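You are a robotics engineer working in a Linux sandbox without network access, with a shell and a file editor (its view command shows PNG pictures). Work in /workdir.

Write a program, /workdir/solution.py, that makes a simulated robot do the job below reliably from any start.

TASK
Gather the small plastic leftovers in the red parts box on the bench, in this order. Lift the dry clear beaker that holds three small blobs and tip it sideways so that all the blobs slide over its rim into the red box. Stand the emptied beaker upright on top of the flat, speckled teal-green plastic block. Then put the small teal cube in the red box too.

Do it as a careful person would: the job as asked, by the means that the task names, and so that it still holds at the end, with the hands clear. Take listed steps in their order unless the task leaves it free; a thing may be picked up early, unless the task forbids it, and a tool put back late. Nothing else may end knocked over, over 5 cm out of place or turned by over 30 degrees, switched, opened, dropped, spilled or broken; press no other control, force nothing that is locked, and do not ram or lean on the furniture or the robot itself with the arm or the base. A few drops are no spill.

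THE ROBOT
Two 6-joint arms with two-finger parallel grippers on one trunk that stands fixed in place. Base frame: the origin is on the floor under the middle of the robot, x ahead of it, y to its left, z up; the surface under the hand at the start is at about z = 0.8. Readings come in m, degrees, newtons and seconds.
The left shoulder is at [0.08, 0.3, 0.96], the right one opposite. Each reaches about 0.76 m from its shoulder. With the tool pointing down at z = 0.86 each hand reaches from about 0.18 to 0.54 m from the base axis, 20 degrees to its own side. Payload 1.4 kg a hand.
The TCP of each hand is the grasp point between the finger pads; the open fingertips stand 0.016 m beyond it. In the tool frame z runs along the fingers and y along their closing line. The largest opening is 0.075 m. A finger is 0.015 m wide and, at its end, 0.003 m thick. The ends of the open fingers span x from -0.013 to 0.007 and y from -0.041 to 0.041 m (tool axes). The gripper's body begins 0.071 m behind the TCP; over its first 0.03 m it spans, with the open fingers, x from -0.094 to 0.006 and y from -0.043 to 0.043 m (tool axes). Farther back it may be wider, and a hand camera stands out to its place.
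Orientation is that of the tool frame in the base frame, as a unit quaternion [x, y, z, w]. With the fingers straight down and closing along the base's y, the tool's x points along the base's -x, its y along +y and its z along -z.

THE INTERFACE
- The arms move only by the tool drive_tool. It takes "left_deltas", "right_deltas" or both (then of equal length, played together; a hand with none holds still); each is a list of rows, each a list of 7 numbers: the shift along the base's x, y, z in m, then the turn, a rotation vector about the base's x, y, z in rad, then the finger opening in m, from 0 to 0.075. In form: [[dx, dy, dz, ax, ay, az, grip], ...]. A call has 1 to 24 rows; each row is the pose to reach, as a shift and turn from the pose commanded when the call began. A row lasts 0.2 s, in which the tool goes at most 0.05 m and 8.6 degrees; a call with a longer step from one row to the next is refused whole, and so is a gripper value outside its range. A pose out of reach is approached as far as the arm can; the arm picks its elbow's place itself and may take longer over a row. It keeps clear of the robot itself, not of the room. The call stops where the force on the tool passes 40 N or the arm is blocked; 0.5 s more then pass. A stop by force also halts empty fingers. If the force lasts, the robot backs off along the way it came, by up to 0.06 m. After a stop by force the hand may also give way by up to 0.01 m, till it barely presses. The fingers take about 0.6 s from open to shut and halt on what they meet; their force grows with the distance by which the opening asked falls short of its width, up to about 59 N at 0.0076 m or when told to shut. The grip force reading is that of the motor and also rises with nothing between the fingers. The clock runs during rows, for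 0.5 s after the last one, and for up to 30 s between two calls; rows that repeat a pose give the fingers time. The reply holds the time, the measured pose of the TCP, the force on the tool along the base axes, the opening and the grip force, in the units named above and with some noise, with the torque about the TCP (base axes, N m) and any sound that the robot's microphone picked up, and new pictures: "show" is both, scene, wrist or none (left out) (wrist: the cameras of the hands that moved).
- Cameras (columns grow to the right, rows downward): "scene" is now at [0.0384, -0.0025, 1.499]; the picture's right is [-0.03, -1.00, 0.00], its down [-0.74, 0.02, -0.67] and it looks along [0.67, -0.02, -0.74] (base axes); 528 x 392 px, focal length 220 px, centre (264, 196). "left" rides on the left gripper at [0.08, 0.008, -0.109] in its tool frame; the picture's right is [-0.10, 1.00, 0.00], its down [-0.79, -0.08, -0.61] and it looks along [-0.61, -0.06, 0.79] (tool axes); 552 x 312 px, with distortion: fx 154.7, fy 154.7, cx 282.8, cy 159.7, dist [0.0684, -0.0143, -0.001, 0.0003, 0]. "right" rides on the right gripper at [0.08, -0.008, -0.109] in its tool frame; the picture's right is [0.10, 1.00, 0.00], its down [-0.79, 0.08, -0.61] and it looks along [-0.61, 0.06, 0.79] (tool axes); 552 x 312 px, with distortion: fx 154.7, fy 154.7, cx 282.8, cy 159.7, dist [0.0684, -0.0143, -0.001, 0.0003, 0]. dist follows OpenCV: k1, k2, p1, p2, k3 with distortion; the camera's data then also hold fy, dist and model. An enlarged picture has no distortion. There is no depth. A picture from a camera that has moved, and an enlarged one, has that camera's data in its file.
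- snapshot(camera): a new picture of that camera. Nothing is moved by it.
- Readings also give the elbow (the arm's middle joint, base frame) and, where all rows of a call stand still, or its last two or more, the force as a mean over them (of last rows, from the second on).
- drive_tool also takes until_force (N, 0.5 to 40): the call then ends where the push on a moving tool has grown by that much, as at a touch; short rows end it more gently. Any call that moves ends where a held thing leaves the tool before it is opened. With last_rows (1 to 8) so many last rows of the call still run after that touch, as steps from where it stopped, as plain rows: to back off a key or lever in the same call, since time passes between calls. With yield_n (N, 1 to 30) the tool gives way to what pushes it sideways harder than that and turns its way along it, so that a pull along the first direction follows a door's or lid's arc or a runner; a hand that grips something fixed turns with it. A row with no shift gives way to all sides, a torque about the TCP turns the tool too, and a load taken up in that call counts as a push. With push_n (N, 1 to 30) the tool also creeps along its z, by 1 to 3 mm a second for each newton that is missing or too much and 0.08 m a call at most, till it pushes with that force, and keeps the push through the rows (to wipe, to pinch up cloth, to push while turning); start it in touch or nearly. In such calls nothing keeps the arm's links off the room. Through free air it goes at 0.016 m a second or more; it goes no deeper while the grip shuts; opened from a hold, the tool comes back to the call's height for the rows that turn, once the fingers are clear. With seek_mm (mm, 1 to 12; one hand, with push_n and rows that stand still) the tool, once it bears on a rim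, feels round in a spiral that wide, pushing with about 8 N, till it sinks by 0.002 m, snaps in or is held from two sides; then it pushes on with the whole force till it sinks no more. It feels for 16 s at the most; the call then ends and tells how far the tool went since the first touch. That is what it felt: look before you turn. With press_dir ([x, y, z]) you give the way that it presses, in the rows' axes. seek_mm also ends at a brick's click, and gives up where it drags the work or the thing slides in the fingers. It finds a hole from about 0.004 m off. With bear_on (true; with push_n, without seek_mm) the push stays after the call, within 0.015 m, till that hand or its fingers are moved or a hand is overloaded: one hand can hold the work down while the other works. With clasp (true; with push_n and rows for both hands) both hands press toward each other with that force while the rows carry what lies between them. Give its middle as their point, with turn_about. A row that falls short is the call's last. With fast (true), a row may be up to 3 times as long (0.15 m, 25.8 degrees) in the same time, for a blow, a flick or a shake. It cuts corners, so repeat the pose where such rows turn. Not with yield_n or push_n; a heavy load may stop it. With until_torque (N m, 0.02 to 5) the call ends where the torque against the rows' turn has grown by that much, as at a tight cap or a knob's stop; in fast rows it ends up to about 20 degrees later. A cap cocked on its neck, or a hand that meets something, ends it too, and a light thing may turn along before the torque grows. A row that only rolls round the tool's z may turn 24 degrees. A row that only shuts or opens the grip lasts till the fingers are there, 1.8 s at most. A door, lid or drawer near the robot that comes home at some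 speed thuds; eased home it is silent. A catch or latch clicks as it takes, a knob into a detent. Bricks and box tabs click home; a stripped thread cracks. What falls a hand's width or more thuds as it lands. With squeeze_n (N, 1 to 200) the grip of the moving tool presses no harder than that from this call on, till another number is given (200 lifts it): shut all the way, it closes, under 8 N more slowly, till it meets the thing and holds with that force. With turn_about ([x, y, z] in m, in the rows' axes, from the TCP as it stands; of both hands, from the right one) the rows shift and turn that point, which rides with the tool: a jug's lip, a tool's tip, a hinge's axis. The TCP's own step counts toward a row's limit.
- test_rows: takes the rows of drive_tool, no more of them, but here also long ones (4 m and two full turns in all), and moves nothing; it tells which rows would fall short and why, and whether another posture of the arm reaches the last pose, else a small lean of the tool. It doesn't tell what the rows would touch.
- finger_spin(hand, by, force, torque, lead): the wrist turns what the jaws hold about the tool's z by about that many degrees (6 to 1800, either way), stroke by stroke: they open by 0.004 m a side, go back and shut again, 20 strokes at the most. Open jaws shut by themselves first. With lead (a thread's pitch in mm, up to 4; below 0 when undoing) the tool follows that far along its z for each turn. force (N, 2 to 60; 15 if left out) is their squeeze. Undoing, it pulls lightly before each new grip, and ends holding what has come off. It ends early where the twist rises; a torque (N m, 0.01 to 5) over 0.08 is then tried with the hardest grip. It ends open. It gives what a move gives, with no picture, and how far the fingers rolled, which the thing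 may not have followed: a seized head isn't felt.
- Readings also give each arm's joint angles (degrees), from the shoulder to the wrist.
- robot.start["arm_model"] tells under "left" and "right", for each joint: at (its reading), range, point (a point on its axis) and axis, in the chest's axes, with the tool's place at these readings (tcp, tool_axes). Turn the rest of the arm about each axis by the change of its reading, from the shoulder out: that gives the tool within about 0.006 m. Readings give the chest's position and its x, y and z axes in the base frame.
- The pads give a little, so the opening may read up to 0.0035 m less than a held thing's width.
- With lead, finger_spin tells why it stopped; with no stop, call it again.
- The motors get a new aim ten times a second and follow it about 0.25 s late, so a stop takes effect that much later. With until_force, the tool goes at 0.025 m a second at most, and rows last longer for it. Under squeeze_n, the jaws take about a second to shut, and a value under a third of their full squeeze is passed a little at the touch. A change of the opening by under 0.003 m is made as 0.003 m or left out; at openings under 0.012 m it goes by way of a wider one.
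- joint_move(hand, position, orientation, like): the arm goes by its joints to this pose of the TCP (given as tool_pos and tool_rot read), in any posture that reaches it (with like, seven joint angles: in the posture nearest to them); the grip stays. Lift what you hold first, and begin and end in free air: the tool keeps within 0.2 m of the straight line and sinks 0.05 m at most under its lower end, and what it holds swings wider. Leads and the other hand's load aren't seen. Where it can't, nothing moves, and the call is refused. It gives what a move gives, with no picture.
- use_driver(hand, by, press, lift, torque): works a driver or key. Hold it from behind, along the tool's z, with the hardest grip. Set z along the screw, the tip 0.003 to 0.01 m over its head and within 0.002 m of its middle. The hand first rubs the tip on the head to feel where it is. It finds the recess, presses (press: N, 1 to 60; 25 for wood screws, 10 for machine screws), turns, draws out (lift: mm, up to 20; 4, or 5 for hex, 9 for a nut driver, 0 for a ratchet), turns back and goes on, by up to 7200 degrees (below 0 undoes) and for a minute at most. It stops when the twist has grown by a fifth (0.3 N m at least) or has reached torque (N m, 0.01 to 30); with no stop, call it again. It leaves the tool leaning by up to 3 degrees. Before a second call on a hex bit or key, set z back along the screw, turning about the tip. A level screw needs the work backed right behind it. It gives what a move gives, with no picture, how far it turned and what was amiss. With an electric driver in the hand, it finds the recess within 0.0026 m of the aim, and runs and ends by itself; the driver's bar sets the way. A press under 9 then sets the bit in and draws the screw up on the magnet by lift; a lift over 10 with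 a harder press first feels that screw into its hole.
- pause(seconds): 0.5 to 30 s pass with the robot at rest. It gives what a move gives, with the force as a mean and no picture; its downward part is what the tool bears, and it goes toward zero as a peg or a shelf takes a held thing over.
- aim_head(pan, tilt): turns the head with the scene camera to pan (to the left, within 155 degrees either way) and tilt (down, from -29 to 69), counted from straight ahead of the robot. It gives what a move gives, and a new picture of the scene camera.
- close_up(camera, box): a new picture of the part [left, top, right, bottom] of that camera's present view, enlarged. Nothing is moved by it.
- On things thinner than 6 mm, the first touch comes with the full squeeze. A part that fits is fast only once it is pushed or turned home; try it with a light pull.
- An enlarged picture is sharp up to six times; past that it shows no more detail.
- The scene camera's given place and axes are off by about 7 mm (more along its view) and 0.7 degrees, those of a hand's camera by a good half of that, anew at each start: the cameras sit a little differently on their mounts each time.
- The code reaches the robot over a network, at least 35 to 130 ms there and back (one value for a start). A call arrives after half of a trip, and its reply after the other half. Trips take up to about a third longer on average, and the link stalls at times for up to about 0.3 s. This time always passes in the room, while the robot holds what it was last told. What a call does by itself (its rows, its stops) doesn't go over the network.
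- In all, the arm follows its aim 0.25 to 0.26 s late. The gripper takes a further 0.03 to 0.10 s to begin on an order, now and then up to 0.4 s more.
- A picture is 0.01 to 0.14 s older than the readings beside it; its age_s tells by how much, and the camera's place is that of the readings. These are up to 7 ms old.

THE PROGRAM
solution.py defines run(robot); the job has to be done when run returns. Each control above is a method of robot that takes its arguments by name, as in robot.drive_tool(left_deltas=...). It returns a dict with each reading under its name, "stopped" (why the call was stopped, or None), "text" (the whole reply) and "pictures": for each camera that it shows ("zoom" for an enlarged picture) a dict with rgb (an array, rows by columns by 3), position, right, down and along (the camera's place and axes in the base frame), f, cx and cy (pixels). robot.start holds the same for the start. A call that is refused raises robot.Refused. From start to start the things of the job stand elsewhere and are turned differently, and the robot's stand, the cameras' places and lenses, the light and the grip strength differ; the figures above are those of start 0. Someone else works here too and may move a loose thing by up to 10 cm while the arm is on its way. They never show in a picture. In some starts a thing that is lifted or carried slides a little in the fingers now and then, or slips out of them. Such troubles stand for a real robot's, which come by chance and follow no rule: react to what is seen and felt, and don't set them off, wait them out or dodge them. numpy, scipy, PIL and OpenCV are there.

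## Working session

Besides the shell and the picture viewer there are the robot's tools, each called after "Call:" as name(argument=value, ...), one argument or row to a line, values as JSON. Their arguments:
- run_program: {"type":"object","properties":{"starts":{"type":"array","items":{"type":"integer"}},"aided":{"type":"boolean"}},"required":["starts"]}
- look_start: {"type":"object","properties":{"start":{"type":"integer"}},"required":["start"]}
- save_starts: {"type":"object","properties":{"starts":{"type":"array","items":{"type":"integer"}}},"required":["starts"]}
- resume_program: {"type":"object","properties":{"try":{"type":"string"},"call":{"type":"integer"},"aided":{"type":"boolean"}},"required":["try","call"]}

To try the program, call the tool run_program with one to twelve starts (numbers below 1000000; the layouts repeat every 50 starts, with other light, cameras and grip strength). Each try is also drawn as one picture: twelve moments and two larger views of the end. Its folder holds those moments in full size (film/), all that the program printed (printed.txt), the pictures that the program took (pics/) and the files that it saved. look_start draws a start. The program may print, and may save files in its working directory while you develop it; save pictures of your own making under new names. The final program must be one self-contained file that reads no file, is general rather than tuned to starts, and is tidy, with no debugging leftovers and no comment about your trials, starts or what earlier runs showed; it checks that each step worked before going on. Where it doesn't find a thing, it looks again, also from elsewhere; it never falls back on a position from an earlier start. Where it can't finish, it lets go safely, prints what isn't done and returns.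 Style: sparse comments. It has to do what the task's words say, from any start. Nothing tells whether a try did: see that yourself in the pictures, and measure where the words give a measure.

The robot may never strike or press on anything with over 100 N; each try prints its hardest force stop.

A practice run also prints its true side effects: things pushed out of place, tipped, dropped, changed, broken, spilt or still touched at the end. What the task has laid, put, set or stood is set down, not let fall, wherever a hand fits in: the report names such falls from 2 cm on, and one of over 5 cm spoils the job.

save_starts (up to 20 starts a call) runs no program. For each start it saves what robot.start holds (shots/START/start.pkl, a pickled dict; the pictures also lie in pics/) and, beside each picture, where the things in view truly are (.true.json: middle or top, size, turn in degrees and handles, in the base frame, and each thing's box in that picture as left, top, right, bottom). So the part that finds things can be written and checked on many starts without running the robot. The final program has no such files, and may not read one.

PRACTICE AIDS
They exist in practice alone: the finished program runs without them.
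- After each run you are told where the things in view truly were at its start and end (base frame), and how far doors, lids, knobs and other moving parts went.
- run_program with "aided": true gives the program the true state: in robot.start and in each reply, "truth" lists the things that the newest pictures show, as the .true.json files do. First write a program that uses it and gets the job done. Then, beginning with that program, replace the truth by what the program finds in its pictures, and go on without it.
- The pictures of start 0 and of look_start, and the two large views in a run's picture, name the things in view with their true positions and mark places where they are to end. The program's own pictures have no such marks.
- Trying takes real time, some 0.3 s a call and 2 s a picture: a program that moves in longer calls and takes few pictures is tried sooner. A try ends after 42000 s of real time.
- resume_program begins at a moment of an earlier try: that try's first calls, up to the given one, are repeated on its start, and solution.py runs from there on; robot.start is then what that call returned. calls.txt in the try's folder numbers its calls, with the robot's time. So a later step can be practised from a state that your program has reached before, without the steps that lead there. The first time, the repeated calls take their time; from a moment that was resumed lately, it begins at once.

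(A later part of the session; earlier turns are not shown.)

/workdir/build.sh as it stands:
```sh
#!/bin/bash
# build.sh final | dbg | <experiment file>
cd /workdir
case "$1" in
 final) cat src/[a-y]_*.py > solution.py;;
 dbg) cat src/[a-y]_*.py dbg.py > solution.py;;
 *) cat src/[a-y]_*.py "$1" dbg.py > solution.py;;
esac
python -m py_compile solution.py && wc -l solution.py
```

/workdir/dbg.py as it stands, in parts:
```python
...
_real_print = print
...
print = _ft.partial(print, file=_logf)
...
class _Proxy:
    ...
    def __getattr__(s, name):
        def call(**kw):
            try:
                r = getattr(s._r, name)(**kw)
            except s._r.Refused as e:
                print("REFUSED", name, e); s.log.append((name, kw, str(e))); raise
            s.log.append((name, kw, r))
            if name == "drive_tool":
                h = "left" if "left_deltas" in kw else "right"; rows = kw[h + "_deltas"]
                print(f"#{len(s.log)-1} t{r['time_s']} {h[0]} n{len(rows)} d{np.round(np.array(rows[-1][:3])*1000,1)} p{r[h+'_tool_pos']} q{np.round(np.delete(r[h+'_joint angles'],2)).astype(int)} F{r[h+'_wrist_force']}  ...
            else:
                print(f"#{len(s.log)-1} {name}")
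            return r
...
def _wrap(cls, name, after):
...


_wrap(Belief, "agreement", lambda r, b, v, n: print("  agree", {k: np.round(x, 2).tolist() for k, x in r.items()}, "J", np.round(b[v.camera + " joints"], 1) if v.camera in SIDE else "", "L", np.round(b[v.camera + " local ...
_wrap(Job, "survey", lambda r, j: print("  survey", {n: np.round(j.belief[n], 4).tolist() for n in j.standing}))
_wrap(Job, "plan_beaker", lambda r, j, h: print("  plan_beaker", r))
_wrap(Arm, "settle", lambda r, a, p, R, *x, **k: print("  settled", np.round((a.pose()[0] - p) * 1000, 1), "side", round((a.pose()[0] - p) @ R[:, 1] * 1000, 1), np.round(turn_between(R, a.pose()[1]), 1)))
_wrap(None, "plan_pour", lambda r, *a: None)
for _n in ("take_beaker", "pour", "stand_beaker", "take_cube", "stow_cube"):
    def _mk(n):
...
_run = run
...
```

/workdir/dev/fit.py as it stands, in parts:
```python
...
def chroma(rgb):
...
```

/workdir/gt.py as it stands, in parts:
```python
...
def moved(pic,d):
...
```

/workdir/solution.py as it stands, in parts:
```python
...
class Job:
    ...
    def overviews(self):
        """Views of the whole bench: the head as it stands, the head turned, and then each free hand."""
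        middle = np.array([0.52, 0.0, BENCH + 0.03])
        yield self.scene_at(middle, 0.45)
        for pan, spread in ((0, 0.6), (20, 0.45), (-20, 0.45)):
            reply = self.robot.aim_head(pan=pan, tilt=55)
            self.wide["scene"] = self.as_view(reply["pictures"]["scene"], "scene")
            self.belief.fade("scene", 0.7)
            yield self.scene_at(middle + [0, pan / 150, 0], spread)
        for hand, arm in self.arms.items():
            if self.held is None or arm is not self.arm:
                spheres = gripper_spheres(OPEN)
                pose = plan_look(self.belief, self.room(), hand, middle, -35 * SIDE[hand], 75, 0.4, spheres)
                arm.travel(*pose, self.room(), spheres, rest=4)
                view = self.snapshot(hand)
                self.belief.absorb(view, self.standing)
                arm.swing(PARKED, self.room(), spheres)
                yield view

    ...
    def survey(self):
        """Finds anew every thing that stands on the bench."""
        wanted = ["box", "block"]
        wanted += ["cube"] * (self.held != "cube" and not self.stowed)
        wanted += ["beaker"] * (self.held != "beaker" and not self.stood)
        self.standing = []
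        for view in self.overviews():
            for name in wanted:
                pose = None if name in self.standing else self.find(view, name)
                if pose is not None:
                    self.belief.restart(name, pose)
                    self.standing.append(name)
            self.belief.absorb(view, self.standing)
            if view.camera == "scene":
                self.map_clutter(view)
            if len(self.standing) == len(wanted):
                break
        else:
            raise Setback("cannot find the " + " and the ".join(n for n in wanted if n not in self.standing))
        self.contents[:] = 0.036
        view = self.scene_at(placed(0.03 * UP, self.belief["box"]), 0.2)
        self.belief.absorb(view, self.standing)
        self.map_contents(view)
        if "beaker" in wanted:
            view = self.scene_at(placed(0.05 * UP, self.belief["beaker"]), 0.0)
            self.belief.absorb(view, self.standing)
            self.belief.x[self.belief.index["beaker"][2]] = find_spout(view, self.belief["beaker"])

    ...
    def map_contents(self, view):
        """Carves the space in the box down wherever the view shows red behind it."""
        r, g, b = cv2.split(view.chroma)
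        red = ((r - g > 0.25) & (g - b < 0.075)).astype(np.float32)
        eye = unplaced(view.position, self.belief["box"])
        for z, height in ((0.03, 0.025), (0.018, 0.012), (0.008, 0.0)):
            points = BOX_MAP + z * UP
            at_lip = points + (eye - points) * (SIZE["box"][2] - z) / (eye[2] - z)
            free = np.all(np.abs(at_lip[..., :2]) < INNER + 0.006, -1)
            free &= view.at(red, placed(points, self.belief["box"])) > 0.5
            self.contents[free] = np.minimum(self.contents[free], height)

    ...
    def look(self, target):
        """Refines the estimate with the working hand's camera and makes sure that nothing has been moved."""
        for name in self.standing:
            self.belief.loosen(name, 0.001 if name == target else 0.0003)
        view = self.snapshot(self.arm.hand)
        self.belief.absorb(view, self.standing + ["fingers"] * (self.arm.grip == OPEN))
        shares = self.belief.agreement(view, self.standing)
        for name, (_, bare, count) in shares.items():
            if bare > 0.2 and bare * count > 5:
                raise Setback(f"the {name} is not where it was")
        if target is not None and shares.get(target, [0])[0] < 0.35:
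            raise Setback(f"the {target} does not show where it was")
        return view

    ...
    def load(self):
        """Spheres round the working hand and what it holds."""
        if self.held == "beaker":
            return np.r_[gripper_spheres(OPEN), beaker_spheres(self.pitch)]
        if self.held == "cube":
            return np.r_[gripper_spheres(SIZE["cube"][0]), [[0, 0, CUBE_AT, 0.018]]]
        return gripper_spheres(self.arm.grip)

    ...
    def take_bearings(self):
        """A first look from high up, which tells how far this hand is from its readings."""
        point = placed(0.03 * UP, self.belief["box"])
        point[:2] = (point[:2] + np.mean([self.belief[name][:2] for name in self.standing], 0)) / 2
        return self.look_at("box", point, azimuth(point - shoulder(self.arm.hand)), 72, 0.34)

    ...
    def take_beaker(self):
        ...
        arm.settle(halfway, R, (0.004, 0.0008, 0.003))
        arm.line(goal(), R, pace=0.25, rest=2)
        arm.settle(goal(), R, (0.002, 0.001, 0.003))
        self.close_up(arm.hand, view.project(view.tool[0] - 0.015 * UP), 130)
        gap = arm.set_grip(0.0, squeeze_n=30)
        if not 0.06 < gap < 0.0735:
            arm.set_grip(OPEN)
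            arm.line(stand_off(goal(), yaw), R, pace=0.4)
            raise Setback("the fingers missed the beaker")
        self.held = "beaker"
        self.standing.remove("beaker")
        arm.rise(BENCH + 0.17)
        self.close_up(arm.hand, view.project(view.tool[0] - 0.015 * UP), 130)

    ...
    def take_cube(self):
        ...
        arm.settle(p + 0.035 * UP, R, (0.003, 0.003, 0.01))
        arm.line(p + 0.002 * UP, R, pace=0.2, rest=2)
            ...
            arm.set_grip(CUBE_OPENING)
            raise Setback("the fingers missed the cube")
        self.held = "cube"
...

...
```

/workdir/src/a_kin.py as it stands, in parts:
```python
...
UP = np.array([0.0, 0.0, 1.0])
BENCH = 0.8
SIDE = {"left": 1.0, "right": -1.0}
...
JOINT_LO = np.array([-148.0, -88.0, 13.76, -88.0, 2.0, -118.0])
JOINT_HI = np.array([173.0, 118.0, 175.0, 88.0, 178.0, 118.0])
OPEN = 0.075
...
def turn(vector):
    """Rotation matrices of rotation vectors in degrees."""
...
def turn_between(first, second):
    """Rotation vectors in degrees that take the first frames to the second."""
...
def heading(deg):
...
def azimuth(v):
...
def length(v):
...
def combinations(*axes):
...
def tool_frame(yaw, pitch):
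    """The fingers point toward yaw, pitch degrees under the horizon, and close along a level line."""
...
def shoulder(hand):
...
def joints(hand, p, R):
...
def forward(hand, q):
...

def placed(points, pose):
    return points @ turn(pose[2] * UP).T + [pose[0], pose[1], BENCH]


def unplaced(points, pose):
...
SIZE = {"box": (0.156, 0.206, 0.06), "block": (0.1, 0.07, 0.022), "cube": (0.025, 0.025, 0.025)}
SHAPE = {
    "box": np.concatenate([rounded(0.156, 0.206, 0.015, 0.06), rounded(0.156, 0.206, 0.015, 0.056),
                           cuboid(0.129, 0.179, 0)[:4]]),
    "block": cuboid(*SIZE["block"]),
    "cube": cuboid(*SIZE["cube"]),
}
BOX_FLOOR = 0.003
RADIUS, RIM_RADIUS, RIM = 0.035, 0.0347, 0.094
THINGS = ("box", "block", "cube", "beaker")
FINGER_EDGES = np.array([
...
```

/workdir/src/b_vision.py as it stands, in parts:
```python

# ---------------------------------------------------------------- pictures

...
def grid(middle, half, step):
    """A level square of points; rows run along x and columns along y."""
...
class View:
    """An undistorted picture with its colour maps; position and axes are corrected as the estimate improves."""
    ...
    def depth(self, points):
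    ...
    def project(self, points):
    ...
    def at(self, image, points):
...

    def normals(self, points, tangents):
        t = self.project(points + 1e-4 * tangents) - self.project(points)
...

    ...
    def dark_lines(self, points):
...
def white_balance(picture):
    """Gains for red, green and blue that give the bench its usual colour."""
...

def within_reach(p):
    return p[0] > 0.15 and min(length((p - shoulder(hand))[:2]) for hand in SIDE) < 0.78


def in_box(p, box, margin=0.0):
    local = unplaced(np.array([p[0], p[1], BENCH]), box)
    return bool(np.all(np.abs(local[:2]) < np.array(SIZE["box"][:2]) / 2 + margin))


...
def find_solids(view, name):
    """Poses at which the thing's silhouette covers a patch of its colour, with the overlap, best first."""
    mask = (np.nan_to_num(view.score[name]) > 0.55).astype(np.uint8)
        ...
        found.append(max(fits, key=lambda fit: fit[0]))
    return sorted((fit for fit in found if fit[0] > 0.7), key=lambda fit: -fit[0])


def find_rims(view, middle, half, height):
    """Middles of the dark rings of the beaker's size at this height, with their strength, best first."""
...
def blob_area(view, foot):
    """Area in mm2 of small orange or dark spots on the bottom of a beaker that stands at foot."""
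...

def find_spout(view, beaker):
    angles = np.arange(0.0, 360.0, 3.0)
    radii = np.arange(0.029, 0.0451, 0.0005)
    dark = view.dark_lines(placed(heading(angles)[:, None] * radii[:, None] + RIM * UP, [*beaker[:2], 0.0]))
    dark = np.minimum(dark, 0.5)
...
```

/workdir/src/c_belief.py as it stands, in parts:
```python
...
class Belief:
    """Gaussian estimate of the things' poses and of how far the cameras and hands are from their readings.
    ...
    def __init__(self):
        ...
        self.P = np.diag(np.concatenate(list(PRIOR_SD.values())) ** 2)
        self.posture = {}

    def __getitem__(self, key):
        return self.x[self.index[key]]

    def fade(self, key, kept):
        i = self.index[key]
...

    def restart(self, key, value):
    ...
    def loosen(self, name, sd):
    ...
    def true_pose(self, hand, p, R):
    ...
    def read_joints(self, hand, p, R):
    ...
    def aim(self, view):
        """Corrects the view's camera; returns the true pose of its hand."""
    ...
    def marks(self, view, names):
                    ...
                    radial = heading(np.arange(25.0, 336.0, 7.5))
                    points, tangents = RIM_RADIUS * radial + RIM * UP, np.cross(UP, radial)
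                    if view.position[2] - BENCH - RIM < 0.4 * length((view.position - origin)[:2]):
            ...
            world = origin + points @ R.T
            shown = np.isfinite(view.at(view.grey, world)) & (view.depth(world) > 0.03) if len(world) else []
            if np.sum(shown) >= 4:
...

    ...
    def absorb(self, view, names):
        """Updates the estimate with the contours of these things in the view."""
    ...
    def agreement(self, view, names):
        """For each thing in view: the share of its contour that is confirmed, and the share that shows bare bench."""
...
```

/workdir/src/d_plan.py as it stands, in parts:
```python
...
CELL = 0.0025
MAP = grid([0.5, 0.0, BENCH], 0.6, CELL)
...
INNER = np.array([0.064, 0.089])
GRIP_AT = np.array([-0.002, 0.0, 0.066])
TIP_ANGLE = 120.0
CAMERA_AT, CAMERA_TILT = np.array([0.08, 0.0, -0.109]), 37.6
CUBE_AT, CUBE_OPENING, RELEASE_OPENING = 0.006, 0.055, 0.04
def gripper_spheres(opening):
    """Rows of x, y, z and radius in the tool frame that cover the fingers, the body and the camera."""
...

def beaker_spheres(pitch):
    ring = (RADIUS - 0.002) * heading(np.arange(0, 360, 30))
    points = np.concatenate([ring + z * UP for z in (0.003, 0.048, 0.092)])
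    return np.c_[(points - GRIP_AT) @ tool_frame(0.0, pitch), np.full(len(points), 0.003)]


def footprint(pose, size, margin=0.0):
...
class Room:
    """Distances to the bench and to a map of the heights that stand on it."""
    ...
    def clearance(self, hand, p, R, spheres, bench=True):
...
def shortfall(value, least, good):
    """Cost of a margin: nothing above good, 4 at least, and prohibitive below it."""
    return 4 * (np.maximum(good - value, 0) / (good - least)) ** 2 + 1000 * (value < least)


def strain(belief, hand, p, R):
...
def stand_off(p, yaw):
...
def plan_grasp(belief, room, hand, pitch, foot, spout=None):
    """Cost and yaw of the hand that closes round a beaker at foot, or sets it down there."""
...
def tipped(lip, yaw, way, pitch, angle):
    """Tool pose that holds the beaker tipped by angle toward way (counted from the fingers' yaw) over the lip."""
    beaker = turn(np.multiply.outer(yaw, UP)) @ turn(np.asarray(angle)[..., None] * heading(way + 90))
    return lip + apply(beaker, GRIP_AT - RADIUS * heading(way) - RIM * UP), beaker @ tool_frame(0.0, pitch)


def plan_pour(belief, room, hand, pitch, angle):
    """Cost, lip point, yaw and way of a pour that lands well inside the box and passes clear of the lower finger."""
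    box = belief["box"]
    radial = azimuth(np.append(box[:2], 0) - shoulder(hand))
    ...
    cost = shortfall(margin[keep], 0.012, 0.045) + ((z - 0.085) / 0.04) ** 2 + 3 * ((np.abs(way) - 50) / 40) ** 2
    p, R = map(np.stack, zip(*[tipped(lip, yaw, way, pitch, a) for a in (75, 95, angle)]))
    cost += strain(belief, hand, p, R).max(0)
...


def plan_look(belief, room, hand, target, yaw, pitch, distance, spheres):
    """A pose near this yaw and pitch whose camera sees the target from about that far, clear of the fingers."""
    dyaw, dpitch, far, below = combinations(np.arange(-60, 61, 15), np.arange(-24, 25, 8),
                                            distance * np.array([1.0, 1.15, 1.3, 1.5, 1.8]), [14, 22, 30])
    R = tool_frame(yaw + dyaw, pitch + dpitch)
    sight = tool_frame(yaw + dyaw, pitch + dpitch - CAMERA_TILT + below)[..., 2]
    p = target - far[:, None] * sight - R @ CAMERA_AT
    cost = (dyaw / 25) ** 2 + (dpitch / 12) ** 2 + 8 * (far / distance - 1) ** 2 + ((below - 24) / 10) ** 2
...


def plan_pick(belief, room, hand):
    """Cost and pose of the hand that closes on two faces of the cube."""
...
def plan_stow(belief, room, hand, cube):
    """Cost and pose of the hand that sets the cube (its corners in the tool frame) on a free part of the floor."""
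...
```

```bash
cd /workdir && cp -r src src_v1 && python - <<'E'
import re
def sub(path, old, new, count=1):
    s=open(path).read()
    assert s.count(old)>=1, (path, old)
    open(path,'w').write(s.replace(old,new,count))

# ---- geometry
sub('src/a_kin.py','''BOX_FLOOR = 0.003
RADIUS, RIM_RADIUS, RIM = 0.035, 0.0347, 0.094
''','''BOX_FLOOR, BLOCK_TOP = 0.003, SIZE["block"][2]
RADIUS, RIM_RADIUS, RIM = 0.035, 0.0347, 0.094
''')
sub('src/a_kin.py','''def placed(points, pose):''','''def cylinder(radius, heights):
    return np.concatenate([radius * heading(np.arange(0, 360, 30)) + z * UP for z in heights])


def placed(points, pose):''')

# ---- vision
sub('src/b_vision.py','''    def normals(self, points, tangents):''','''    def cover(self, points):
        """Mask of the pixels within the hull of these points."""
        mask = np.zeros(self.grey.shape, np.uint8)
        if self.depth(points).min() > 0.02:
            cv2.fillConvexPoly(mask, cv2.convexHull(self.project(points).astype(np.int32)), 1)
        return mask > 0

    def veil(self, mask):
        for image in (self.wood, self.score["box"], self.score["block"]):
            image[mask] = np.nan

    def dark_parts(self):
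        dark = (self.score["fingers"] > 0.6) & (self.score["box"] < 0.2) & (self.score["block"] < 0.35)
        return cv2.dilate(cv2.erode(dark.astype(np.uint8), np.ones((7, 7), np.uint8)), np.ones((13, 13), np.uint8)) > 0

    def normals(self, points, tangents):''')
sub('src/b_vision.py','''def within_reach(p):
    return p[0] > 0.15 and min(length((p - shoulder(hand))[:2]) for hand in SIDE) < 0.78


def in_box(p, box, margin=0.0):
    local = unplaced(np.array([p[0], p[1], BENCH]), box)
    return bool(np.all(np.abs(local[:2]) < np.array(SIZE["box"][:2]) / 2 + margin))
''','''def reach_to(p):
    return min(length(p[:2] - shoulder(hand)[:2]) for hand in SIDE)


def within_reach(p):
    return p[0] > 0.15 and reach_to(p) < 0.78


def over(p, name, pose, margin=0.0):
    local = unplaced(np.array([p[0], p[1], BENCH]), pose)
    return bool(np.all(np.abs(local[:2]) < np.array(SIZE[name][:2]) / 2 + margin))
''')
sub('src/b_vision.py','''    """Poses at which the thing's silhouette covers a patch of its colour, with the overlap, best first."""''',
 '''    """Poses at which the thing's silhouette covers a patch of its colour; good fits in easy reach come first."""''')
sub('src/b_vision.py','''    return sorted((fit for fit in found if fit[0] > 0.7), key=lambda fit: -fit[0])''',
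'''    found.sort(key=lambda fit: 2 * max(reach_to(fit[1]) - 0.6, 0) - fit[0])
    return [pose for overlap, pose in found if overlap > 0.7]''')
sub('src/b_vision.py','''def find_spout(view, beaker):''','''def spots(view):
    """How much each pixel stands out as part of a small light, dark or orange spot."""
    shape = cv2.getStructuringElement(cv2.MORPH_ELLIPSE, (int(0.14 * view.f) | 1,) * 2)
    grey, orange = np.nan_to_num(view.grey), 4 * np.nan_to_num(view.chroma[..., 0] - view.chroma[..., 1])
    blue = np.log(np.nan_to_num(view.rgb[..., 2]) + 8)
    return np.dstack([cv2.morphologyEx(image, cv2.MORPH_TOPHAT, shape) for image in (1.5 * blue, -grey, orange)])


def find_spout(view, rim):''')
sub('src/b_vision.py','''view.dark_lines(placed(heading(angles)[:, None] * radii[:, None] + RIM * UP, [*beaker[:2], 0.0]))''',
 '''view.dark_lines(rim + heading(angles)[:, None] * radii[:, None])''')

# ---- belief
sub('src/c_belief.py','''        self.posture = {}

''','''        self.posture = {}
        self.beaker_base = 0.0

''')
sub('src/c_belief.py','''    def fade(self, key, kept):''','''    def foot(self, name):
        return placed((name == "beaker") * self.beaker_base * UP, self[name])

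    def fade(self, key, kept):''')
sub('src/c_belief.py','''RIM_RADIUS * radial + RIM * UP, np.cross''','''RIM_RADIUS * radial + (self.beaker_base + RIM) * UP, np.cross''')
sub('src/c_belief.py','''            shown = np.isfinite(view.at(view.grey, world)) & (view.depth(world) > 0.03) if len(world) else []''',
'''            image = view.score.get(name, view.grey)
            shown = np.isfinite(view.at(image, world)) & (view.depth(world) > 0.03) if len(world) else []''')

# ---- planning
sub('src/d_plan.py','''    ring = (RADIUS - 0.002) * heading(np.arange(0, 360, 30))
    points = np.concatenate([ring + z * UP for z in (0.003, 0.048, 0.092)])
    return np.c_[(points - GRIP_AT) @ tool_frame(0.0, pitch), np.full(len(points), 0.003)]
''','''    points = in_hand(cylinder(RADIUS - 0.002, (0.003, 0.048, 0.092)), pitch)
    return np.c_[points, np.full(len(points), 0.003)]
''')
sub('src/d_plan.py','''def beaker_spheres(pitch):''','''def in_hand(points, pitch):
    """Points of the held beaker in the tool frame."""
    return (points - GRIP_AT) @ tool_frame(0.0, pitch)


def beaker_spheres(pitch):''')
sub('src/d_plan.py','''    """Tool pose that holds the beaker tipped by angle toward way (counted from the fingers' yaw) over the lip."""
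    beaker = turn(np.multiply.outer(yaw, UP)) @ turn(np.asarray(angle)[..., None] * heading(way + 90))
    return lip''','''    """Tool pose that holds the beaker tipped by angle toward way (counted from the fingers' yaw) over the lip.

    While the beaker is nearer upright, it is held higher and farther back.
    """
    angle = np.asarray(angle, float)[..., None]
    beaker = turn(np.multiply.outer(yaw, UP)) @ turn(angle * heading(way + 90))
    lip = lip + np.maximum(88 - angle, 0) / 33 * (0.045 * UP - 0.02 * heading(yaw))
    return lip''')
sub('src/d_plan.py','''for a in (75, 95, angle)]))''','''for a in (35, 62, 88, angle)]))''')
sub('src/d_plan.py','''def plan_look(belief, room, hand, target, yaw, pitch, distance, spheres):
    """A pose near this yaw and pitch whose camera sees the target from about that far, clear of the fingers."""
    dyaw, dpitch, far, below = combinations(np.arange(-60, 61, 15), np.arange(-24, 25, 8),
                                            distance * np.array([1.0, 1.15, 1.3, 1.5, 1.8]), [14, 22, 30])
    R = tool_frame(yaw + dyaw, pitch + dpitch)
    sight = tool_frame(yaw + dyaw, pitch + dpitch - CAMERA_TILT + below)[..., 2]
''','''def plan_look(belief, room, hand, target, yaw, pitch, distance, spheres, aside=0):
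    """A pose near this yaw and pitch whose camera sees the target from about that far, past the fingers."""
    dyaw, dpitch, far, below, aside = combinations(np.arange(-60, 61, 15), np.arange(-24, 25, 8),
                                                   distance * np.array([1.0, 1.15, 1.3, 1.5, 1.8]), [14, 22, 30],
                                                   np.unique([-aside, aside]))
    R = tool_frame(yaw + dyaw, pitch + dpitch)
    sight = tool_frame(yaw + dyaw + aside, pitch + dpitch - CAMERA_TILT + below)[..., 2]
''')
sub('src/d_plan.py','''TIP_ANGLE = 120.0
''','''TIP_ANGLES = (120.0, 128.0, 136.0)
UNFIT = 1000
''')
sub('src/d_plan.py','''+ 1000 * (value < least)''','''+ UNFIT * (value < least)''')
E
cat > src/e_arm.py <<'E'


# ---------------------------------------------------------------- motion

PARKED = np.array([-25.0, -10.0, 95.0, 65.0, 90.0, 0.0])
ROW_SHIFT, ROW_TURN, ROW_JOINTS = 0.04, 7.0, np.array([5.0, 4.0, 4.5, 7.0, 7.0, 7.0])
FRICTION = np.array([0.12, 0.7, 0.45, 0.38, 0.26, 0.18])


class Setback(Exception):
    """A step did not work out; the job goes on from a fresh survey."""


class Arm:
    """Moves one hand to true poses. Every move starts from the measured pose."""

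    def __init__(self, job, hand):
        self.job, self.belief, self.hand = job, job.belief, hand
        self.grip = OPEN
        self.command, self.sag = self.posture(), np.zeros(6)

    def reading(self, key):
        return self.job.readings[f"{self.hand}_{key}"]

    def read_pose(self):
        return np.array(self.reading("tool_pos"), float), Rotation.from_quat(self.reading("tool_rot")).as_matrix()

    def posture(self):
        return joints(self.hand, *self.read_pose())

    def pose(self):
        return self.belief.true_pose(self.hand, *self.read_pose())

    def send(self, rows, goal, **options):
        reply = self.job.robot.drive_tool(**{self.hand + "_deltas": rows}, **options)
        self.job.readings.update(reply)
        self.command = goal
        if reply["stopped"] or np.abs(goal - self.posture()).max() > 7:
            self.command = self.posture()
            raise Setback(f"the {self.hand} arm did not finish its move ({reply['stopped'] or 'it fell short'})")

    def commands(self, path):
        """Joint commands that lead each joint by its friction, so that the readings follow the path."""
        leads = [self.command - path[0]]
        self.sag = np.clip(self.sag, leads[0] - FRICTION, leads[0] + FRICTION)
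        for step in np.diff(path, axis=0):
            leads.append(np.clip(leads[-1] + 7 * step, self.sag - FRICTION, self.sag + FRICTION))
        return path + leads

    def play(self, path, pace=1.0, rest=1):
        """Runs through a dense list of joint readings."""
        path = self.commands(np.r_[[self.posture()], np.clip(path, JOINT_LO + [1, 1, 10, 1, 1, 0], JOINT_HI)])
        p, R = forward(self.hand, path)
        steps = np.max([length(np.diff(p, axis=0)) / ROW_SHIFT, length(turn_between(R[:-1], R[1:])) / ROW_TURN,
                        np.abs(np.diff(path, axis=0) / ROW_JOINTS).max(1)], 0)
        clock = np.r_[0, np.cumsum(steps + 1e-9)] / pace
        ticks = np.r_[np.linspace(0, clock[-1], int(np.ceil(clock[-1])) + 1), [clock[-1]] * rest]
        path = np.stack([np.interp(ticks, clock, joint) for joint in path.T], 1)
        p, R = forward(self.hand, path)
        for first in range(0, len(p) - 1, 24):
            part = slice(first + 1, first + 25)
            rows = np.c_[p[part] - p[first], np.radians(turn_between(R[first], R[part]))]
            self.send([[*row, self.grip] for row in rows.tolist()], path[part][-1])

    def follow(self, p, R, **options):
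        self.play(self.belief.read_joints(self.hand, p, R), **options)

    def line(self, p, R=None, **options):
        p0, R0 = self.pose()
        t = np.linspace(0, 1, 41)[1:, None]
        self.follow(p0 + t * (p - p0), turn(t * turn_between(R0, R0 if R is None else R)) @ R0, **options)

    def settle(self, p, R, tolerance):
        """Takes up what the soft joints lag; the tolerance is ahead, sideways and upward of the fingers."""
        side = R[:, 1] * [1, 1, 0] / length(R[:2, 1])
        for _ in range(3):
            now, turned = self.pose()
            miss = np.abs(np.stack([np.cross(side, UP), side, UP]) @ (p - now))
            if np.all(miss < tolerance) and length(turn_between(turned, R)) < 1.5:
                return
            self.line(p, R, pace=0.3, rest=2)
        if length(self.pose()[0] - p) > 0.012:
            raise Setback(f"the {self.hand} hand does not get to its place")

    def swing(self, goal, room, spheres, **options):
        """Goes to these joint readings, arching over what stands in the way."""
        t = np.linspace(0, 1, 61)[:, None]
        straight = self.posture() * (1 - t) + goal * t
        arch = np.minimum(1, 5 * np.minimum(t, 1 - t)) * [0, -1, 0, 1, 0, 0]
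        paths = np.clip(straight + np.array([0, 4, 8, 14, 20, 28])[:, None, None] * arch, JOINT_LO, JOINT_HI)
        clear = room.clearance(self.hand, *self.belief.true_pose(self.hand, *forward(self.hand, paths)), spheres)
        needed = np.minimum(0.04, np.minimum(clear[0, 0] + 0.15 * t, clear[0, -1] + 0.15 * (1 - t)) - 0.004)[:, 0]
        self.play(paths[np.argmax(np.minimum(clear - needed, 0).min(1)), 1:], **options)

    def travel(self, p, R, room, spheres, **options):
        self.swing(self.belief.read_joints(self.hand, p, R), room, spheres, **options)

    def rise(self, height):
        """Lifts the hand to this height, drawing it in where the reach asks for that."""
        p, R = self.pose()
        if p[2] < height:
            back = np.arange(0, 0.1, 0.01)
            goals = p + (height - p[2]) * UP - back[:, None] * heading(azimuth(p - shoulder(self.hand)))
            cost = strain(self.belief, self.hand, goals, np.broadcast_to(R, (len(back), 3, 3))) + 100 * back
            self.line(goals[cost.argmin()], pace=0.6)

    def lower(self, p, R, step=0.005):
        """Goes down over p in short steps until the hand stays behind because its load is borne."""
        while (height := self.pose()[0][2]) > p[2] - 0.02:
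            self.line(np.append(p[:2], height - step), R, pace=0.1, rest=2)
            if height - self.pose()[0][2] < 0.35 * step:
                return
        raise Setback(f"the {self.hand} hand finds nothing to set its load on")

    def set_grip(self, opening, **options):
        self.grip = opening
        self.send([[0.0] * 6 + [opening]] * 5, self.command, **options)
        self.sag = np.zeros(6)
E
cat > src/f_job.py <<'E'


# ---------------------------------------------------------------- the job

BOX_MAP = grid(np.zeros(3), 0.1, CELL)
PITCHES = (20.0, 26.0, 32.0, 38.0, 46.0)
HELD_GAP = {"beaker": (0.06, 0.0735), "cube": (0.018, 0.037)}
ROUNDS = 12


class Job:
    def __init__(self, robot):
        self.robot, self.readings = robot, dict(robot.start)
        self.belief = Belief()
        self.arms = {hand: Arm(self, hand) for hand in SIDE}
        self.gains = {camera: white_balance(picture) for camera, picture in robot.start["pictures"].items()}
        self.wide = {camera: self.as_view(picture, camera) for camera, picture in robot.start["pictures"].items()}
        self.standing = []
        self.clutter = np.zeros(MAP.shape[:2])
        self.contents = np.full(BOX_MAP.shape[:2], 0.036)
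        self.arm = self.held = self.taken_at = self.pitch = self.cube = None
        self.pours = 0
        self.poured = self.stood = self.stowed = False

    # Looking

    def as_view(self, picture, camera):
        return View(picture, camera, self.arms[camera].read_pose() if camera in SIDE else None, self.gains[camera])

    def snapshot(self, camera):
        view = self.wide[camera] = self.as_view(self.robot.snapshot(camera=camera)["pictures"][camera], camera)
        self.belief.aim(view)
        return view

    def close_up(self, camera, point, spread):
        """An enlarged view round the point; spread is the tangent of half its width."""
        wide = self.wide[camera]
        if camera in SIDE:
            p, R = self.arms[camera].pose()
            p0, R0 = self.belief.aim(wide)
            point = p0 + R0 @ R.T @ (point - p)
        else:
            self.belief.aim(wide)
        rows, columns = wide.grey.shape
        half = np.clip(spread * wide.f, columns / 12, columns / 2) * np.array([1, rows / columns])
        uv = np.clip(wide.project(point), half, [columns, rows] - half)
        reply = self.robot.close_up(camera=camera, box=np.r_[uv - half, uv + half].tolist())
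        view = self.as_view(reply["pictures"]["zoom"], camera)
        self.belief.aim(view)
        return view

    def overviews(self):
        """Views of the whole bench: the head as it stands, the head turned, and then each free hand."""
        middle = np.array([0.52, 0.0, BENCH + 0.03])
        yield self.close_up("scene", middle, 0.45)
        for pan, spread in ((20, 0.45), (-20, 0.45), (0, 0.6)):
            reply = self.robot.aim_head(pan=pan, tilt=55)
            self.wide["scene"] = self.as_view(reply["pictures"]["scene"], "scene")
            self.belief.fade("scene", 0.7)
            yield self.close_up("scene", middle + [0, pan / 150, 0], spread)
        for hand, arm in self.arms.items():
            if self.held is None or arm is not self.arm:
                spheres = gripper_spheres(OPEN)
                pose = plan_look(self.belief, self.room(), hand, middle, -35 * SIDE[hand], 75, 0.4, spheres)
                arm.travel(*pose, self.room(), spheres, rest=4)
                view = self.snapshot(hand)
                self.belief.absorb(view, self.standing)
                arm.swing(PARKED, self.room(), spheres)
                yield view

    def find_beaker(self, view):
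        """The beaker is known by its blobs, or once emptied by where it left the hand."""
        if self.poured:
            rims = find_rims(view, self.belief["block"], 0.1, BENCH + BLOCK_TOP + RIM)
            rims = [p for _, p in rims if over(p, "block", self.belief["block"]) and "block" in self.standing]
            self.belief.beaker_base = BLOCK_TOP if rims else 0.0
            rims = rims or [p for strength, p in find_rims(view, self.belief["beaker"], 0.18, BENCH + RIM)
                            if strength > 0.1]
        else:
            rims = [p for _, p in find_rims(view, [0.52, 0.0], 0.42, BENCH + RIM)
                    if within_reach(p) and blob_area(view, p - RIM * UP) > 15]
        return [p * [1, 1, 0] for p in rims]

    def find(self, view, name):
        if name == "beaker":
            return self.find_beaker(view)
        poses = find_solids(view, name)
        if name == "cube":
            return [pose for pose in poses if "box" in self.standing and "block" in self.standing
                    and not over(pose, "box", self.belief["box"], 0.005)]
        return poses

    def survey(self):
        """Finds anew every thing that stands on the bench."""
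        wanted = [name for name in THINGS if name != self.held and not (name == "cube" and self.stowed)]
        self.standing = []
        for view in self.overviews():
            for name in wanted:
                if name not in self.standing and (poses := self.find(view, name)):
                    self.belief.restart(name, poses[0])
                    self.standing.append(name)
            self.belief.absorb(view, self.standing)
            if view.camera == "scene":
                self.map_clutter(view)
            if len(self.standing) == len(wanted):
                break
        else:
            raise Setback("cannot find the " + " and the ".join(n for n in wanted if n not in self.standing))
        self.contents[:] = 0.036
        view = self.close_up("scene", self.belief.foot("box") + 0.03 * UP, 0.2)
        self.belief.absorb(view, self.standing)
        self.map_contents(view)
        self.stood = False
        if "beaker" in wanted:
            view = self.close_up("scene", self.belief.foot("beaker") + 0.05 * UP, 0.0)
            self.belief.absorb(view, self.standing)
            foot = self.belief.foot("beaker")
            self.belief.x[self.belief.index["beaker"][2]] = find_spout(view, foot + RIM * UP)
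            self.stood = self.belief.beaker_base > 0 and over(foot, "block", self.belief["block"], -0.018)

    def map_clutter(self, view):
        known = np.maximum(view.wood, np.maximum(view.score["box"], view.score["block"]))
        low, high = [view.at(known, MAP + z * UP) > 0.4 for z in (0.0, 0.025)]
        on_bench = np.maximum.accumulate(cv2.blur(low.astype(np.float32), (9, 9)) > 0.9, 0)
        other = cv2.morphologyEx((~low & ~high & on_bench).astype(np.uint8), cv2.MORPH_OPEN, np.ones((7, 7), np.uint8))
        back = max([self.belief[name][0] for name in self.standing], default=0.6) + 0.1
        self.clutter = cv2.dilate(other, np.ones((3, 3), np.uint8)) * np.where(MAP[..., 0] > back, 0.12, 0.036)

    def map_contents(self, view):
        """Carves the space in the box down wherever the view shows red behind it."""
        r, g, b = cv2.split(view.chroma)
        red = ((r - g > 0.25) & (g - b < 0.075)).astype(np.float32)
        eye = unplaced(view.position, self.belief["box"])
        for z, height in ((0.03, 0.025), (0.018, 0.012), (0.008, 0.0)):
            points = BOX_MAP + z * UP
            at_lip = points + (eye - points) * (SIZE["box"][2] - z) / (eye[2] - z)
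            free = np.all(np.abs(at_lip[..., :2]) < INNER + 0.006, -1)
            free &= view.at(red, placed(points, self.belief["box"])) > 0.5
            self.contents[free] = np.minimum(self.contents[free], height)

    def room(self, *without):
        heights = self.clutter.copy()
        for name in self.standing:
            if name in SIZE and name not in without:
                heights[footprint(self.belief[name], SIZE[name])] = SIZE[name][2]
        if "box" in self.standing:
            inside = footprint(self.belief["box"], 2 * INNER + 0.006)
            cell = np.rint((unplaced(MAP[inside], self.belief["box"]) - BOX_MAP[0, 0]) / CELL).astype(int)
            heights[inside] = cv2.medianBlur(self.contents.astype(np.float32), 3)[cell[:, 0], cell[:, 1]]
        if "beaker" in self.standing and "beaker" not in without:
            heights[length((MAP - self.belief.foot("beaker"))[..., :2]) < 0.039] = self.belief.beaker_base + RIM
        return Room(heights)

    def beaker_in_hand(self, radius, heights):
        p, R = self.arm.pose()
        return p + in_hand(cylinder(radius, heights), self.pitch) @ R.T

    def look(self, target, must_show=True):
        """Refines the estimate with the working hand's camera and makes sure that nothing has been moved."""
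        self.check_hold()
        for name in self.standing:
            self.belief.loosen(name, 0.001 if name == target else 0.0003)
        view = self.snapshot(self.arm.hand)
        glass = (self.beaker_in_hand(0.04, (-0.005, 0.1)) if self.held == "beaker"
                 else self.belief.foot("beaker") + cylinder(0.04, (0.0, 0.1)))
        view.veil(view.dark_parts() | view.cover(glass))
        self.belief.absorb(view, self.standing + ["fingers"] * (self.arm.grip == OPEN))
        shares = self.belief.agreement(view, self.standing)
        for name, (confirmed, bare, count) in shares.items():
            if bare > confirmed / 2 and bare * count > 5 or name == target and count > 12 and confirmed < 0.35:
                raise Setback(f"the {name} is not where it was")
        if must_show and target not in shares:
            raise Setback(f"the {target} does not show")
        return view

    def look_at(self, target, point, yaw, pitch, distance):
        room = self.room()
        pose = plan_look(self.belief, room, self.arm.hand, point, yaw, pitch, distance, self.load(),
                         aside=38 * (self.held == "beaker"))
        self.arm.travel(*pose, room, self.load(), rest=4)
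        return self.look(target)

    def take_bearings(self):
        """A first look from high up, which tells how far this hand is from its readings."""
        point = self.belief.foot("box") + 0.03 * UP
        point[:2] = (point[:2] + np.mean([self.belief[name][:2] for name in self.standing], 0)) / 2
        return self.look_at("box", point, azimuth(point - shoulder(self.arm.hand)), 72, 0.34)

    # Handling

    def load(self):
        """Spheres round the working hand and what it holds."""
        if self.held == "beaker":
            return np.r_[gripper_spheres(OPEN), beaker_spheres(self.pitch)]
        if self.held == "cube":
            return np.r_[gripper_spheres(SIZE["cube"][0]), [[0, 0, CUBE_AT, 0.018]]]
        return gripper_spheres(self.arm.grip)

    def holds(self, name):
        return HELD_GAP[name][0] < self.arm.reading("finger_gap") < HELD_GAP[name][1]

    def check_hold(self):
        if self.held and not self.holds(self.held):
            raise Setback(f"the {self.held} has slipped out")

    def grasp(self, name, force):
        opening = self.arm.grip
        self.arm.set_grip(0.0, squeeze_n=force)
        if not self.holds(name):
            self.arm.set_grip(opening)
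            return False
        self.held, self.taken_at = name, self.arm.pose()
        self.standing.remove(name)
        return True

    def set_down(self, p, R):
        """From close above, stands what is held where the hand's pose is about p, lets go and draws away."""
        arm, name = self.arm, self.held
        arm.line(p + 0.016 * UP, R, pace=0.2, rest=2)
        arm.settle(p + 0.016 * UP, R, (0.003, 0.003, 0.006))
        arm.lower(p, R)
        self.check_hold()
        self.held = None
        arm.set_grip(OPEN if name == "beaker" else RELEASE_OPENING)
        p = arm.pose()[0]
        if name == "beaker":
            self.belief.restart(name, p * [1, 1, 0])
            self.back_off(p, azimuth(R[:, 2]))
        else:
            arm.line(p + 0.08 * UP, R, pace=0.3)

    def back_off(self, p, yaw):
        self.arm.line(p - 0.03 * heading(yaw) + 0.006 * UP, pace=0.2)
        self.arm.line(stand_off(p, yaw) - 0.012 * heading(yaw), pace=0.4)

    def stand_aside(self):
        for arm in self.arms.values():
            goal = PARKED.copy()
            if arm is self.arm and self.held == "beaker":
                goal[1:4] = [-20, 115, self.pitch - 5]
            if np.abs(arm.posture() - goal).max() > 8:
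                arm.rise(BENCH + 0.18)
                arm.swing(goal, self.room(), self.load() if arm is self.arm else gripper_spheres(OPEN))
            if arm.grip != OPEN and not (arm is self.arm and self.held):
                arm.set_grip(OPEN)

    # The beaker

    def plan_beaker(self, hands):
        room, top = self.room("beaker"), self.belief.foot("block") + BLOCK_TOP * UP
        plans = []
        for hand in hands:
            for pitch in PITCHES:
                cost, yaw = plan_grasp(self.belief, room, hand, pitch, self.belief.foot("beaker"),
                                       self.belief["beaker"][2])
                cost = 2 * cost + plan_grasp(self.belief, room, hand, pitch, top)[0]
                if not self.poured:
                    cost += plan_pour(self.belief, room, hand, pitch, TIP_ANGLES[0])[0] if cost < UNFIT else UNFIT
                plans.append((cost, hand, pitch, yaw))
        if min(plans)[0] >= UNFIT:
            raise Setback("there is no safe way to handle the beaker")
        return min(plans)[1:]

    def take_beaker(self):
        self.arm = arm = self.arms[self.plan_beaker(SIDE)[0]]
        self.take_bearings()
        _, self.pitch, yaw = self.plan_beaker([arm.hand])
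        R = tool_frame(yaw, self.pitch)

        def goal():
            return self.belief.foot("beaker") + turn(yaw * UP) @ GRIP_AT

        self.look_at("beaker", self.belief.foot("beaker") + RIM * UP, yaw, 58, 0.17)
        arm.travel(stand_off(goal(), yaw) + 0.04 * UP, R, self.room(), self.load())
        arm.line(stand_off(goal(), yaw), R, pace=0.4, rest=3)
        arm.settle(stand_off(goal(), yaw), R, (0.004, 0.002, 0.004))
        self.look("beaker", must_show=False)
        self.close_up(arm.hand, goal() - 0.02 * UP, 0.65)
        halfway = goal() + 0.57 * (stand_off(goal(), yaw) - goal())
        arm.line(halfway, R, pace=0.25, rest=2)
        arm.settle(halfway, R, (0.004, 0.0008, 0.003))
        arm.line(goal(), R, pace=0.2, rest=2)
        arm.settle(goal(), R, (0.002, 0.001, 0.003))
        if not self.grasp("beaker", 30):
            self.back_off(goal(), yaw)
            raise Setback("the fingers missed the beaker")
        arm.rise(goal()[2] + 0.09)
        self.check_hold()

    def bottom_spots(self):
        bottom = self.beaker_in_hand(0.034, (-0.002, 0.022))
        view = self.close_up(self.arm.hand, bottom.mean(0), 0.65)
        return spots(view) * view.cover(bottom)[..., None], view.f

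    def pour(self):
        arm, room = self.arm, self.room()
        for steepest in TIP_ANGLES[self.pours::-1]:
            cost, lip, yaw, way = plan_pour(self.belief, room, arm.hand, self.pitch, steepest)
            if cost < UNFIT:
                break
        else:
            raise Setback("there is no safe way to pour")

        def tip(first, last, **options):
            arm.follow(*tipped(lip, yaw, way, self.pitch, np.linspace(first, last, 40)[1:]), **options)

        arm.travel(*tipped(lip, yaw, way, self.pitch, 35), room, self.load())
        self.bottom_spots()
        tip(35, 58, pace=0.6, rest=3)
        self.bottom_spots()
        lip = unplaced(lip, self.belief["box"])
        self.look("box", must_show=False)
        lip = placed(lip, self.belief["box"])
        tip(58, 92, pace=0.5)
        arm.settle(*tipped(lip, yaw, way, self.pitch, 92), (0.005, 0.005, 0.005))
        self.pours += 1
        tip(92, steepest, pace=0.25, rest=6)
        tip(steepest, 55, pace=0.7, rest=2)
        first, f = self.bottom_spots()
        tip(55, 35, pace=0.7, rest=2)
        self.check_hold()
        staying = (np.minimum(first, self.bottom_spots()[0]).max(-1) > 0.4).astype(np.uint8)
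        if cv2.erode(staying, np.ones((int(0.018 * f),) * 2, np.uint8)).any() and self.pours < len(TIP_ANGLES):
            raise Setback("a blob is still in the beaker")
        self.poured = True

    def stand_beaker(self):
        arm = self.arm

        def plan():
            top = self.belief.foot("block") + BLOCK_TOP * UP
            cost, yaw = plan_grasp(self.belief, self.room(), arm.hand, self.pitch, top)
            if cost >= UNFIT:
                raise Setback("there is no safe way to the block")
            return top, yaw

        top, yaw = plan()
        self.look_at("block", top, yaw, 50, 0.22)
        top, yaw = plan()
        R, offset = tool_frame(yaw, self.pitch), BLOCK_TOP * UP + turn(yaw * UP) @ GRIP_AT
        arm.travel(self.belief.foot("block") + offset + 0.075 * UP, R, self.room(), self.load())
        arm.line(self.belief.foot("block") + offset + 0.03 * UP, R, pace=0.3, rest=3)
        self.look("block", must_show=False)
        self.close_up(arm.hand, arm.pose()[0] - 0.03 * UP, 0.8)
        self.set_down(self.belief.foot("block") + offset, R)

    # The cube

    def plan_cube(self):
        cost, p, R = plan_pick(self.belief, self.room("cube"), self.arm.hand)
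        if cost >= UNFIT:
            raise Setback("there is no safe way to the cube")
        return p - self.belief.foot("cube"), R

    def take_cube(self):
        room = self.room("cube")
        upright = SHAPE["cube"] + (CUBE_AT - 0.0125) * UP
        costs = {hand: plan_pick(self.belief, room, hand)[0] + plan_stow(self.belief, room, hand, upright)[0]
                 for hand in SIDE}
        self.arm = arm = self.arms[min(costs, key=costs.get)]
        self.map_contents(self.take_bearings())
        offset, R = self.plan_cube()
        self.look_at("cube", self.belief.foot("cube") + offset, azimuth(np.cross(R[:, 1], UP)), 75, 0.22)
        offset, R = self.plan_cube()
        arm.grip = CUBE_OPENING
        arm.travel(self.belief.foot("cube") + offset + 0.075 * UP, R, self.room(), self.load())
        arm.line(self.belief.foot("cube") + offset + 0.035 * UP, R, pace=0.3, rest=3)
        self.look("cube")
        p = self.belief.foot("cube") + offset
        arm.settle(p + 0.03 * UP, R, (0.003, 0.003, 0.01))
        arm.line(p + 0.001 * UP, R, pace=0.2, rest=2)
        arm.settle(p, R, (0.003, 0.004, 0.0025))
        p, R = arm.pose()
        corners = (placed(SHAPE["cube"], self.belief["cube"]) - p) @ R
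        self.cube = corners - [0, corners[:, 1].mean(), 0]
        if not self.grasp("cube", 25):
            raise Setback("the fingers missed the cube")
        arm.rise(BENCH + 0.12)
        self.check_hold()

    def look_into_box(self, point):
        return self.look_at("box", point, azimuth(point - shoulder(self.arm.hand)), 84, 0.24)

    def stow_cube(self):
        arm = self.arm
        self.map_contents(self.look_into_box(self.belief.foot("box") + 0.01 * UP))
        cost, p, R = plan_stow(self.belief, self.room(), arm.hand, self.cube)
        if cost >= UNFIT:
            raise Setback("there is no safe way into the box")
        arm.travel(p + 0.085 * UP, R, self.room(), self.load(), rest=3)
        p = unplaced(p, self.belief["box"])
        self.look("box")
        p = placed(p, self.belief["box"])
        arm.line(p + 0.05 * UP, R, pace=0.3, rest=2)
        arm.settle(p + 0.05 * UP, R, (0.002, 0.002, 0.01))
        self.set_down(p, R)
        self.confirm_cube(p + R @ self.cube.mean(0), 0.016)

    def confirm_cube(self, point, half):
        point = np.append(point[:2], BENCH + 0.022)
        for look in (lambda: self.snapshot(self.arm.hand), lambda: self.look_into_box(point)):
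            view = look()
            if np.sum(view.at(view.score["cube"], grid(point, half, 0.001)) > 0.5) > 200:
                self.stowed = True
                return
        raise Setback("the cube does not show in the box")

    # The whole

    def notice_loss(self):
        self.readings.update(self.robot.pause(seconds=1.0))
        if not self.holds(self.held):
            name, self.held = self.held, None
            p = self.arm.pose()[0]
            self.belief.restart(name, p * [1, 1, 0])
            if name == "cube" and over(p, "box", self.belief["box"], -0.01):
                self.arm.rise(BENCH + 0.13)
                self.confirm_cube(p, 0.04)

    def advance(self):
        """Does the next open step; tells whether the job was found complete."""
        if self.held:
            self.notice_loss()
        self.stand_aside()
        self.survey()
        if self.held == "cube" or self.stood and not self.stowed:
            if not self.held:
                self.take_cube()
            self.stow_cube()
        elif not self.stood:
            if not self.held:
                self.take_beaker()
            if not self.poured:
                self.pour()
            self.stand_beaker()
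        else:
            return True
        return False

    def put_back(self):
        if self.held and self.holds(self.held):
            p, R = self.taken_at
            self.arm.rise(BENCH + 0.18)
            self.arm.travel(p + 0.08 * UP, R, self.room(), self.load())
            self.set_down(p, R)

    def attempt(self, step):
        try:
            return step()
        except (Setback, self.robot.Refused) as trouble:
            print(f"Setback: {trouble}")
            return False

    def work(self):
        if any(self.attempt(self.advance) for _ in range(ROUNDS)):
            return
        self.attempt(self.put_back)
        self.attempt(self.stand_aside)
        steps = {"pouring the blobs into the box": self.poured, "standing the beaker on the block": self.stood,
                 "putting the cube in the box": self.stowed}
        print("Not done:", ", ".join(step for step, done in steps.items() if not done) or "the last check")


def run(robot):
    Job(robot).work()
E
python - <<'E'
s=open('/workdir/dbg.py').read()
s=s.replace('''_wrap(None, "plan_pour", lambda r, *a: None)
''','''_wrap(None, "plan_stow", lambda r, b, *a: print("  stow", round(r[0], 1), np.round(unplaced(r[1], b["box"]), 3), np.round(r[2][:, 2], 2)))
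_pp = plan_pour
def plan_pour(b, *a):
    r = _pp(b, *a)
    if _tb.extract_stack()[-2].name == "pour": print("  pour", round(r[0], 1), np.round(unplaced(r[1], b["box"]), 3), r[2:])
    return r
''')
s=s.replace('''{n: np.round(j.belief[n], 4).tolist() for n in j.standing}))''','''{n: np.round(j.belief[n], 3).tolist() for n in j.standing}, j.belief.beaker_base, j.stood))''')
s=s.replace('''        _run(p)
''','''        _run(p)
        _real_print(" | ".join(l.strip() for l in open("log.txt") if l.startswith(("Setback", "Not done")))[:400])
''')
open('/workdir/dbg.py','w').write(s)
E
./build.sh dbg; cat t7.py
```

```text
1356 solution.py
from lib import *
def heights(T,th,without=()):
    H=np.zeros(MAP.shape[:2],np.float32)
    for t in th:
        if t['name']=='sponge': H[footprint([*t['centre'][:2],0],(0.1,0.07))]=0.035
        if t['name']=='laptop': H[footprint([*t['centre'][:2],0],(0.22,0.31))]=0.035
    for n in SHAPE:
        if n not in without: H[footprint(T[n],SIZE[n])]=SIZE[n][2]
    H[footprint(T['box'],2*INNER)]=0.038
    return H
ang=float(sys.argv[1])
for s in range(0,40,2):
    th=json.load(open(f'shots/{s}/pics/000_scene.true.json'))['things']; T=truth(th); b=Belief()
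    for n in THINGS: b.restart(n,T[n])
    room=Room(heights(T,th)); t0=time.time(); out=[]
    for h in SIDE:
        best=None
        for pitch in (20.,26.,32.,38.,46.,54.):
            g=plan_grasp(b,room,h,pitch,np.r_[T['beaker'][:2],BENCH],T['beaker'][2]); pl=plan_grasp(b,room,h,pitch,np.r_[T['block'][:2],BENCH+.022])
            if g[0]+pl[0]>=1000: continue
            po=plan_pour(b,room,h,pitch,ang); c=g[0]+pl[0]+po[0]
            if best is None or c<best[0]: best=(c,pitch,g,pl,po)
        if best is None: out.append(h[0]+' none'); continue
        c,pitch,g,pl,po=best; q=joints(h,*tipped(*po[1:],pitch,ang))
        out.append(f"{h[0]} {c:6.1f} p{pitch:.0f} g{g[0]:.1f}/{g[1]:.0f} pl{pl[0]:.1f} po{po[0]:.1f} z{po[1][2]:.3f} way{po[3]:.0f} q{np.round(q).astype(int)}")
    print(s,' | '.join(out),round(time.time()-t0,1))
```

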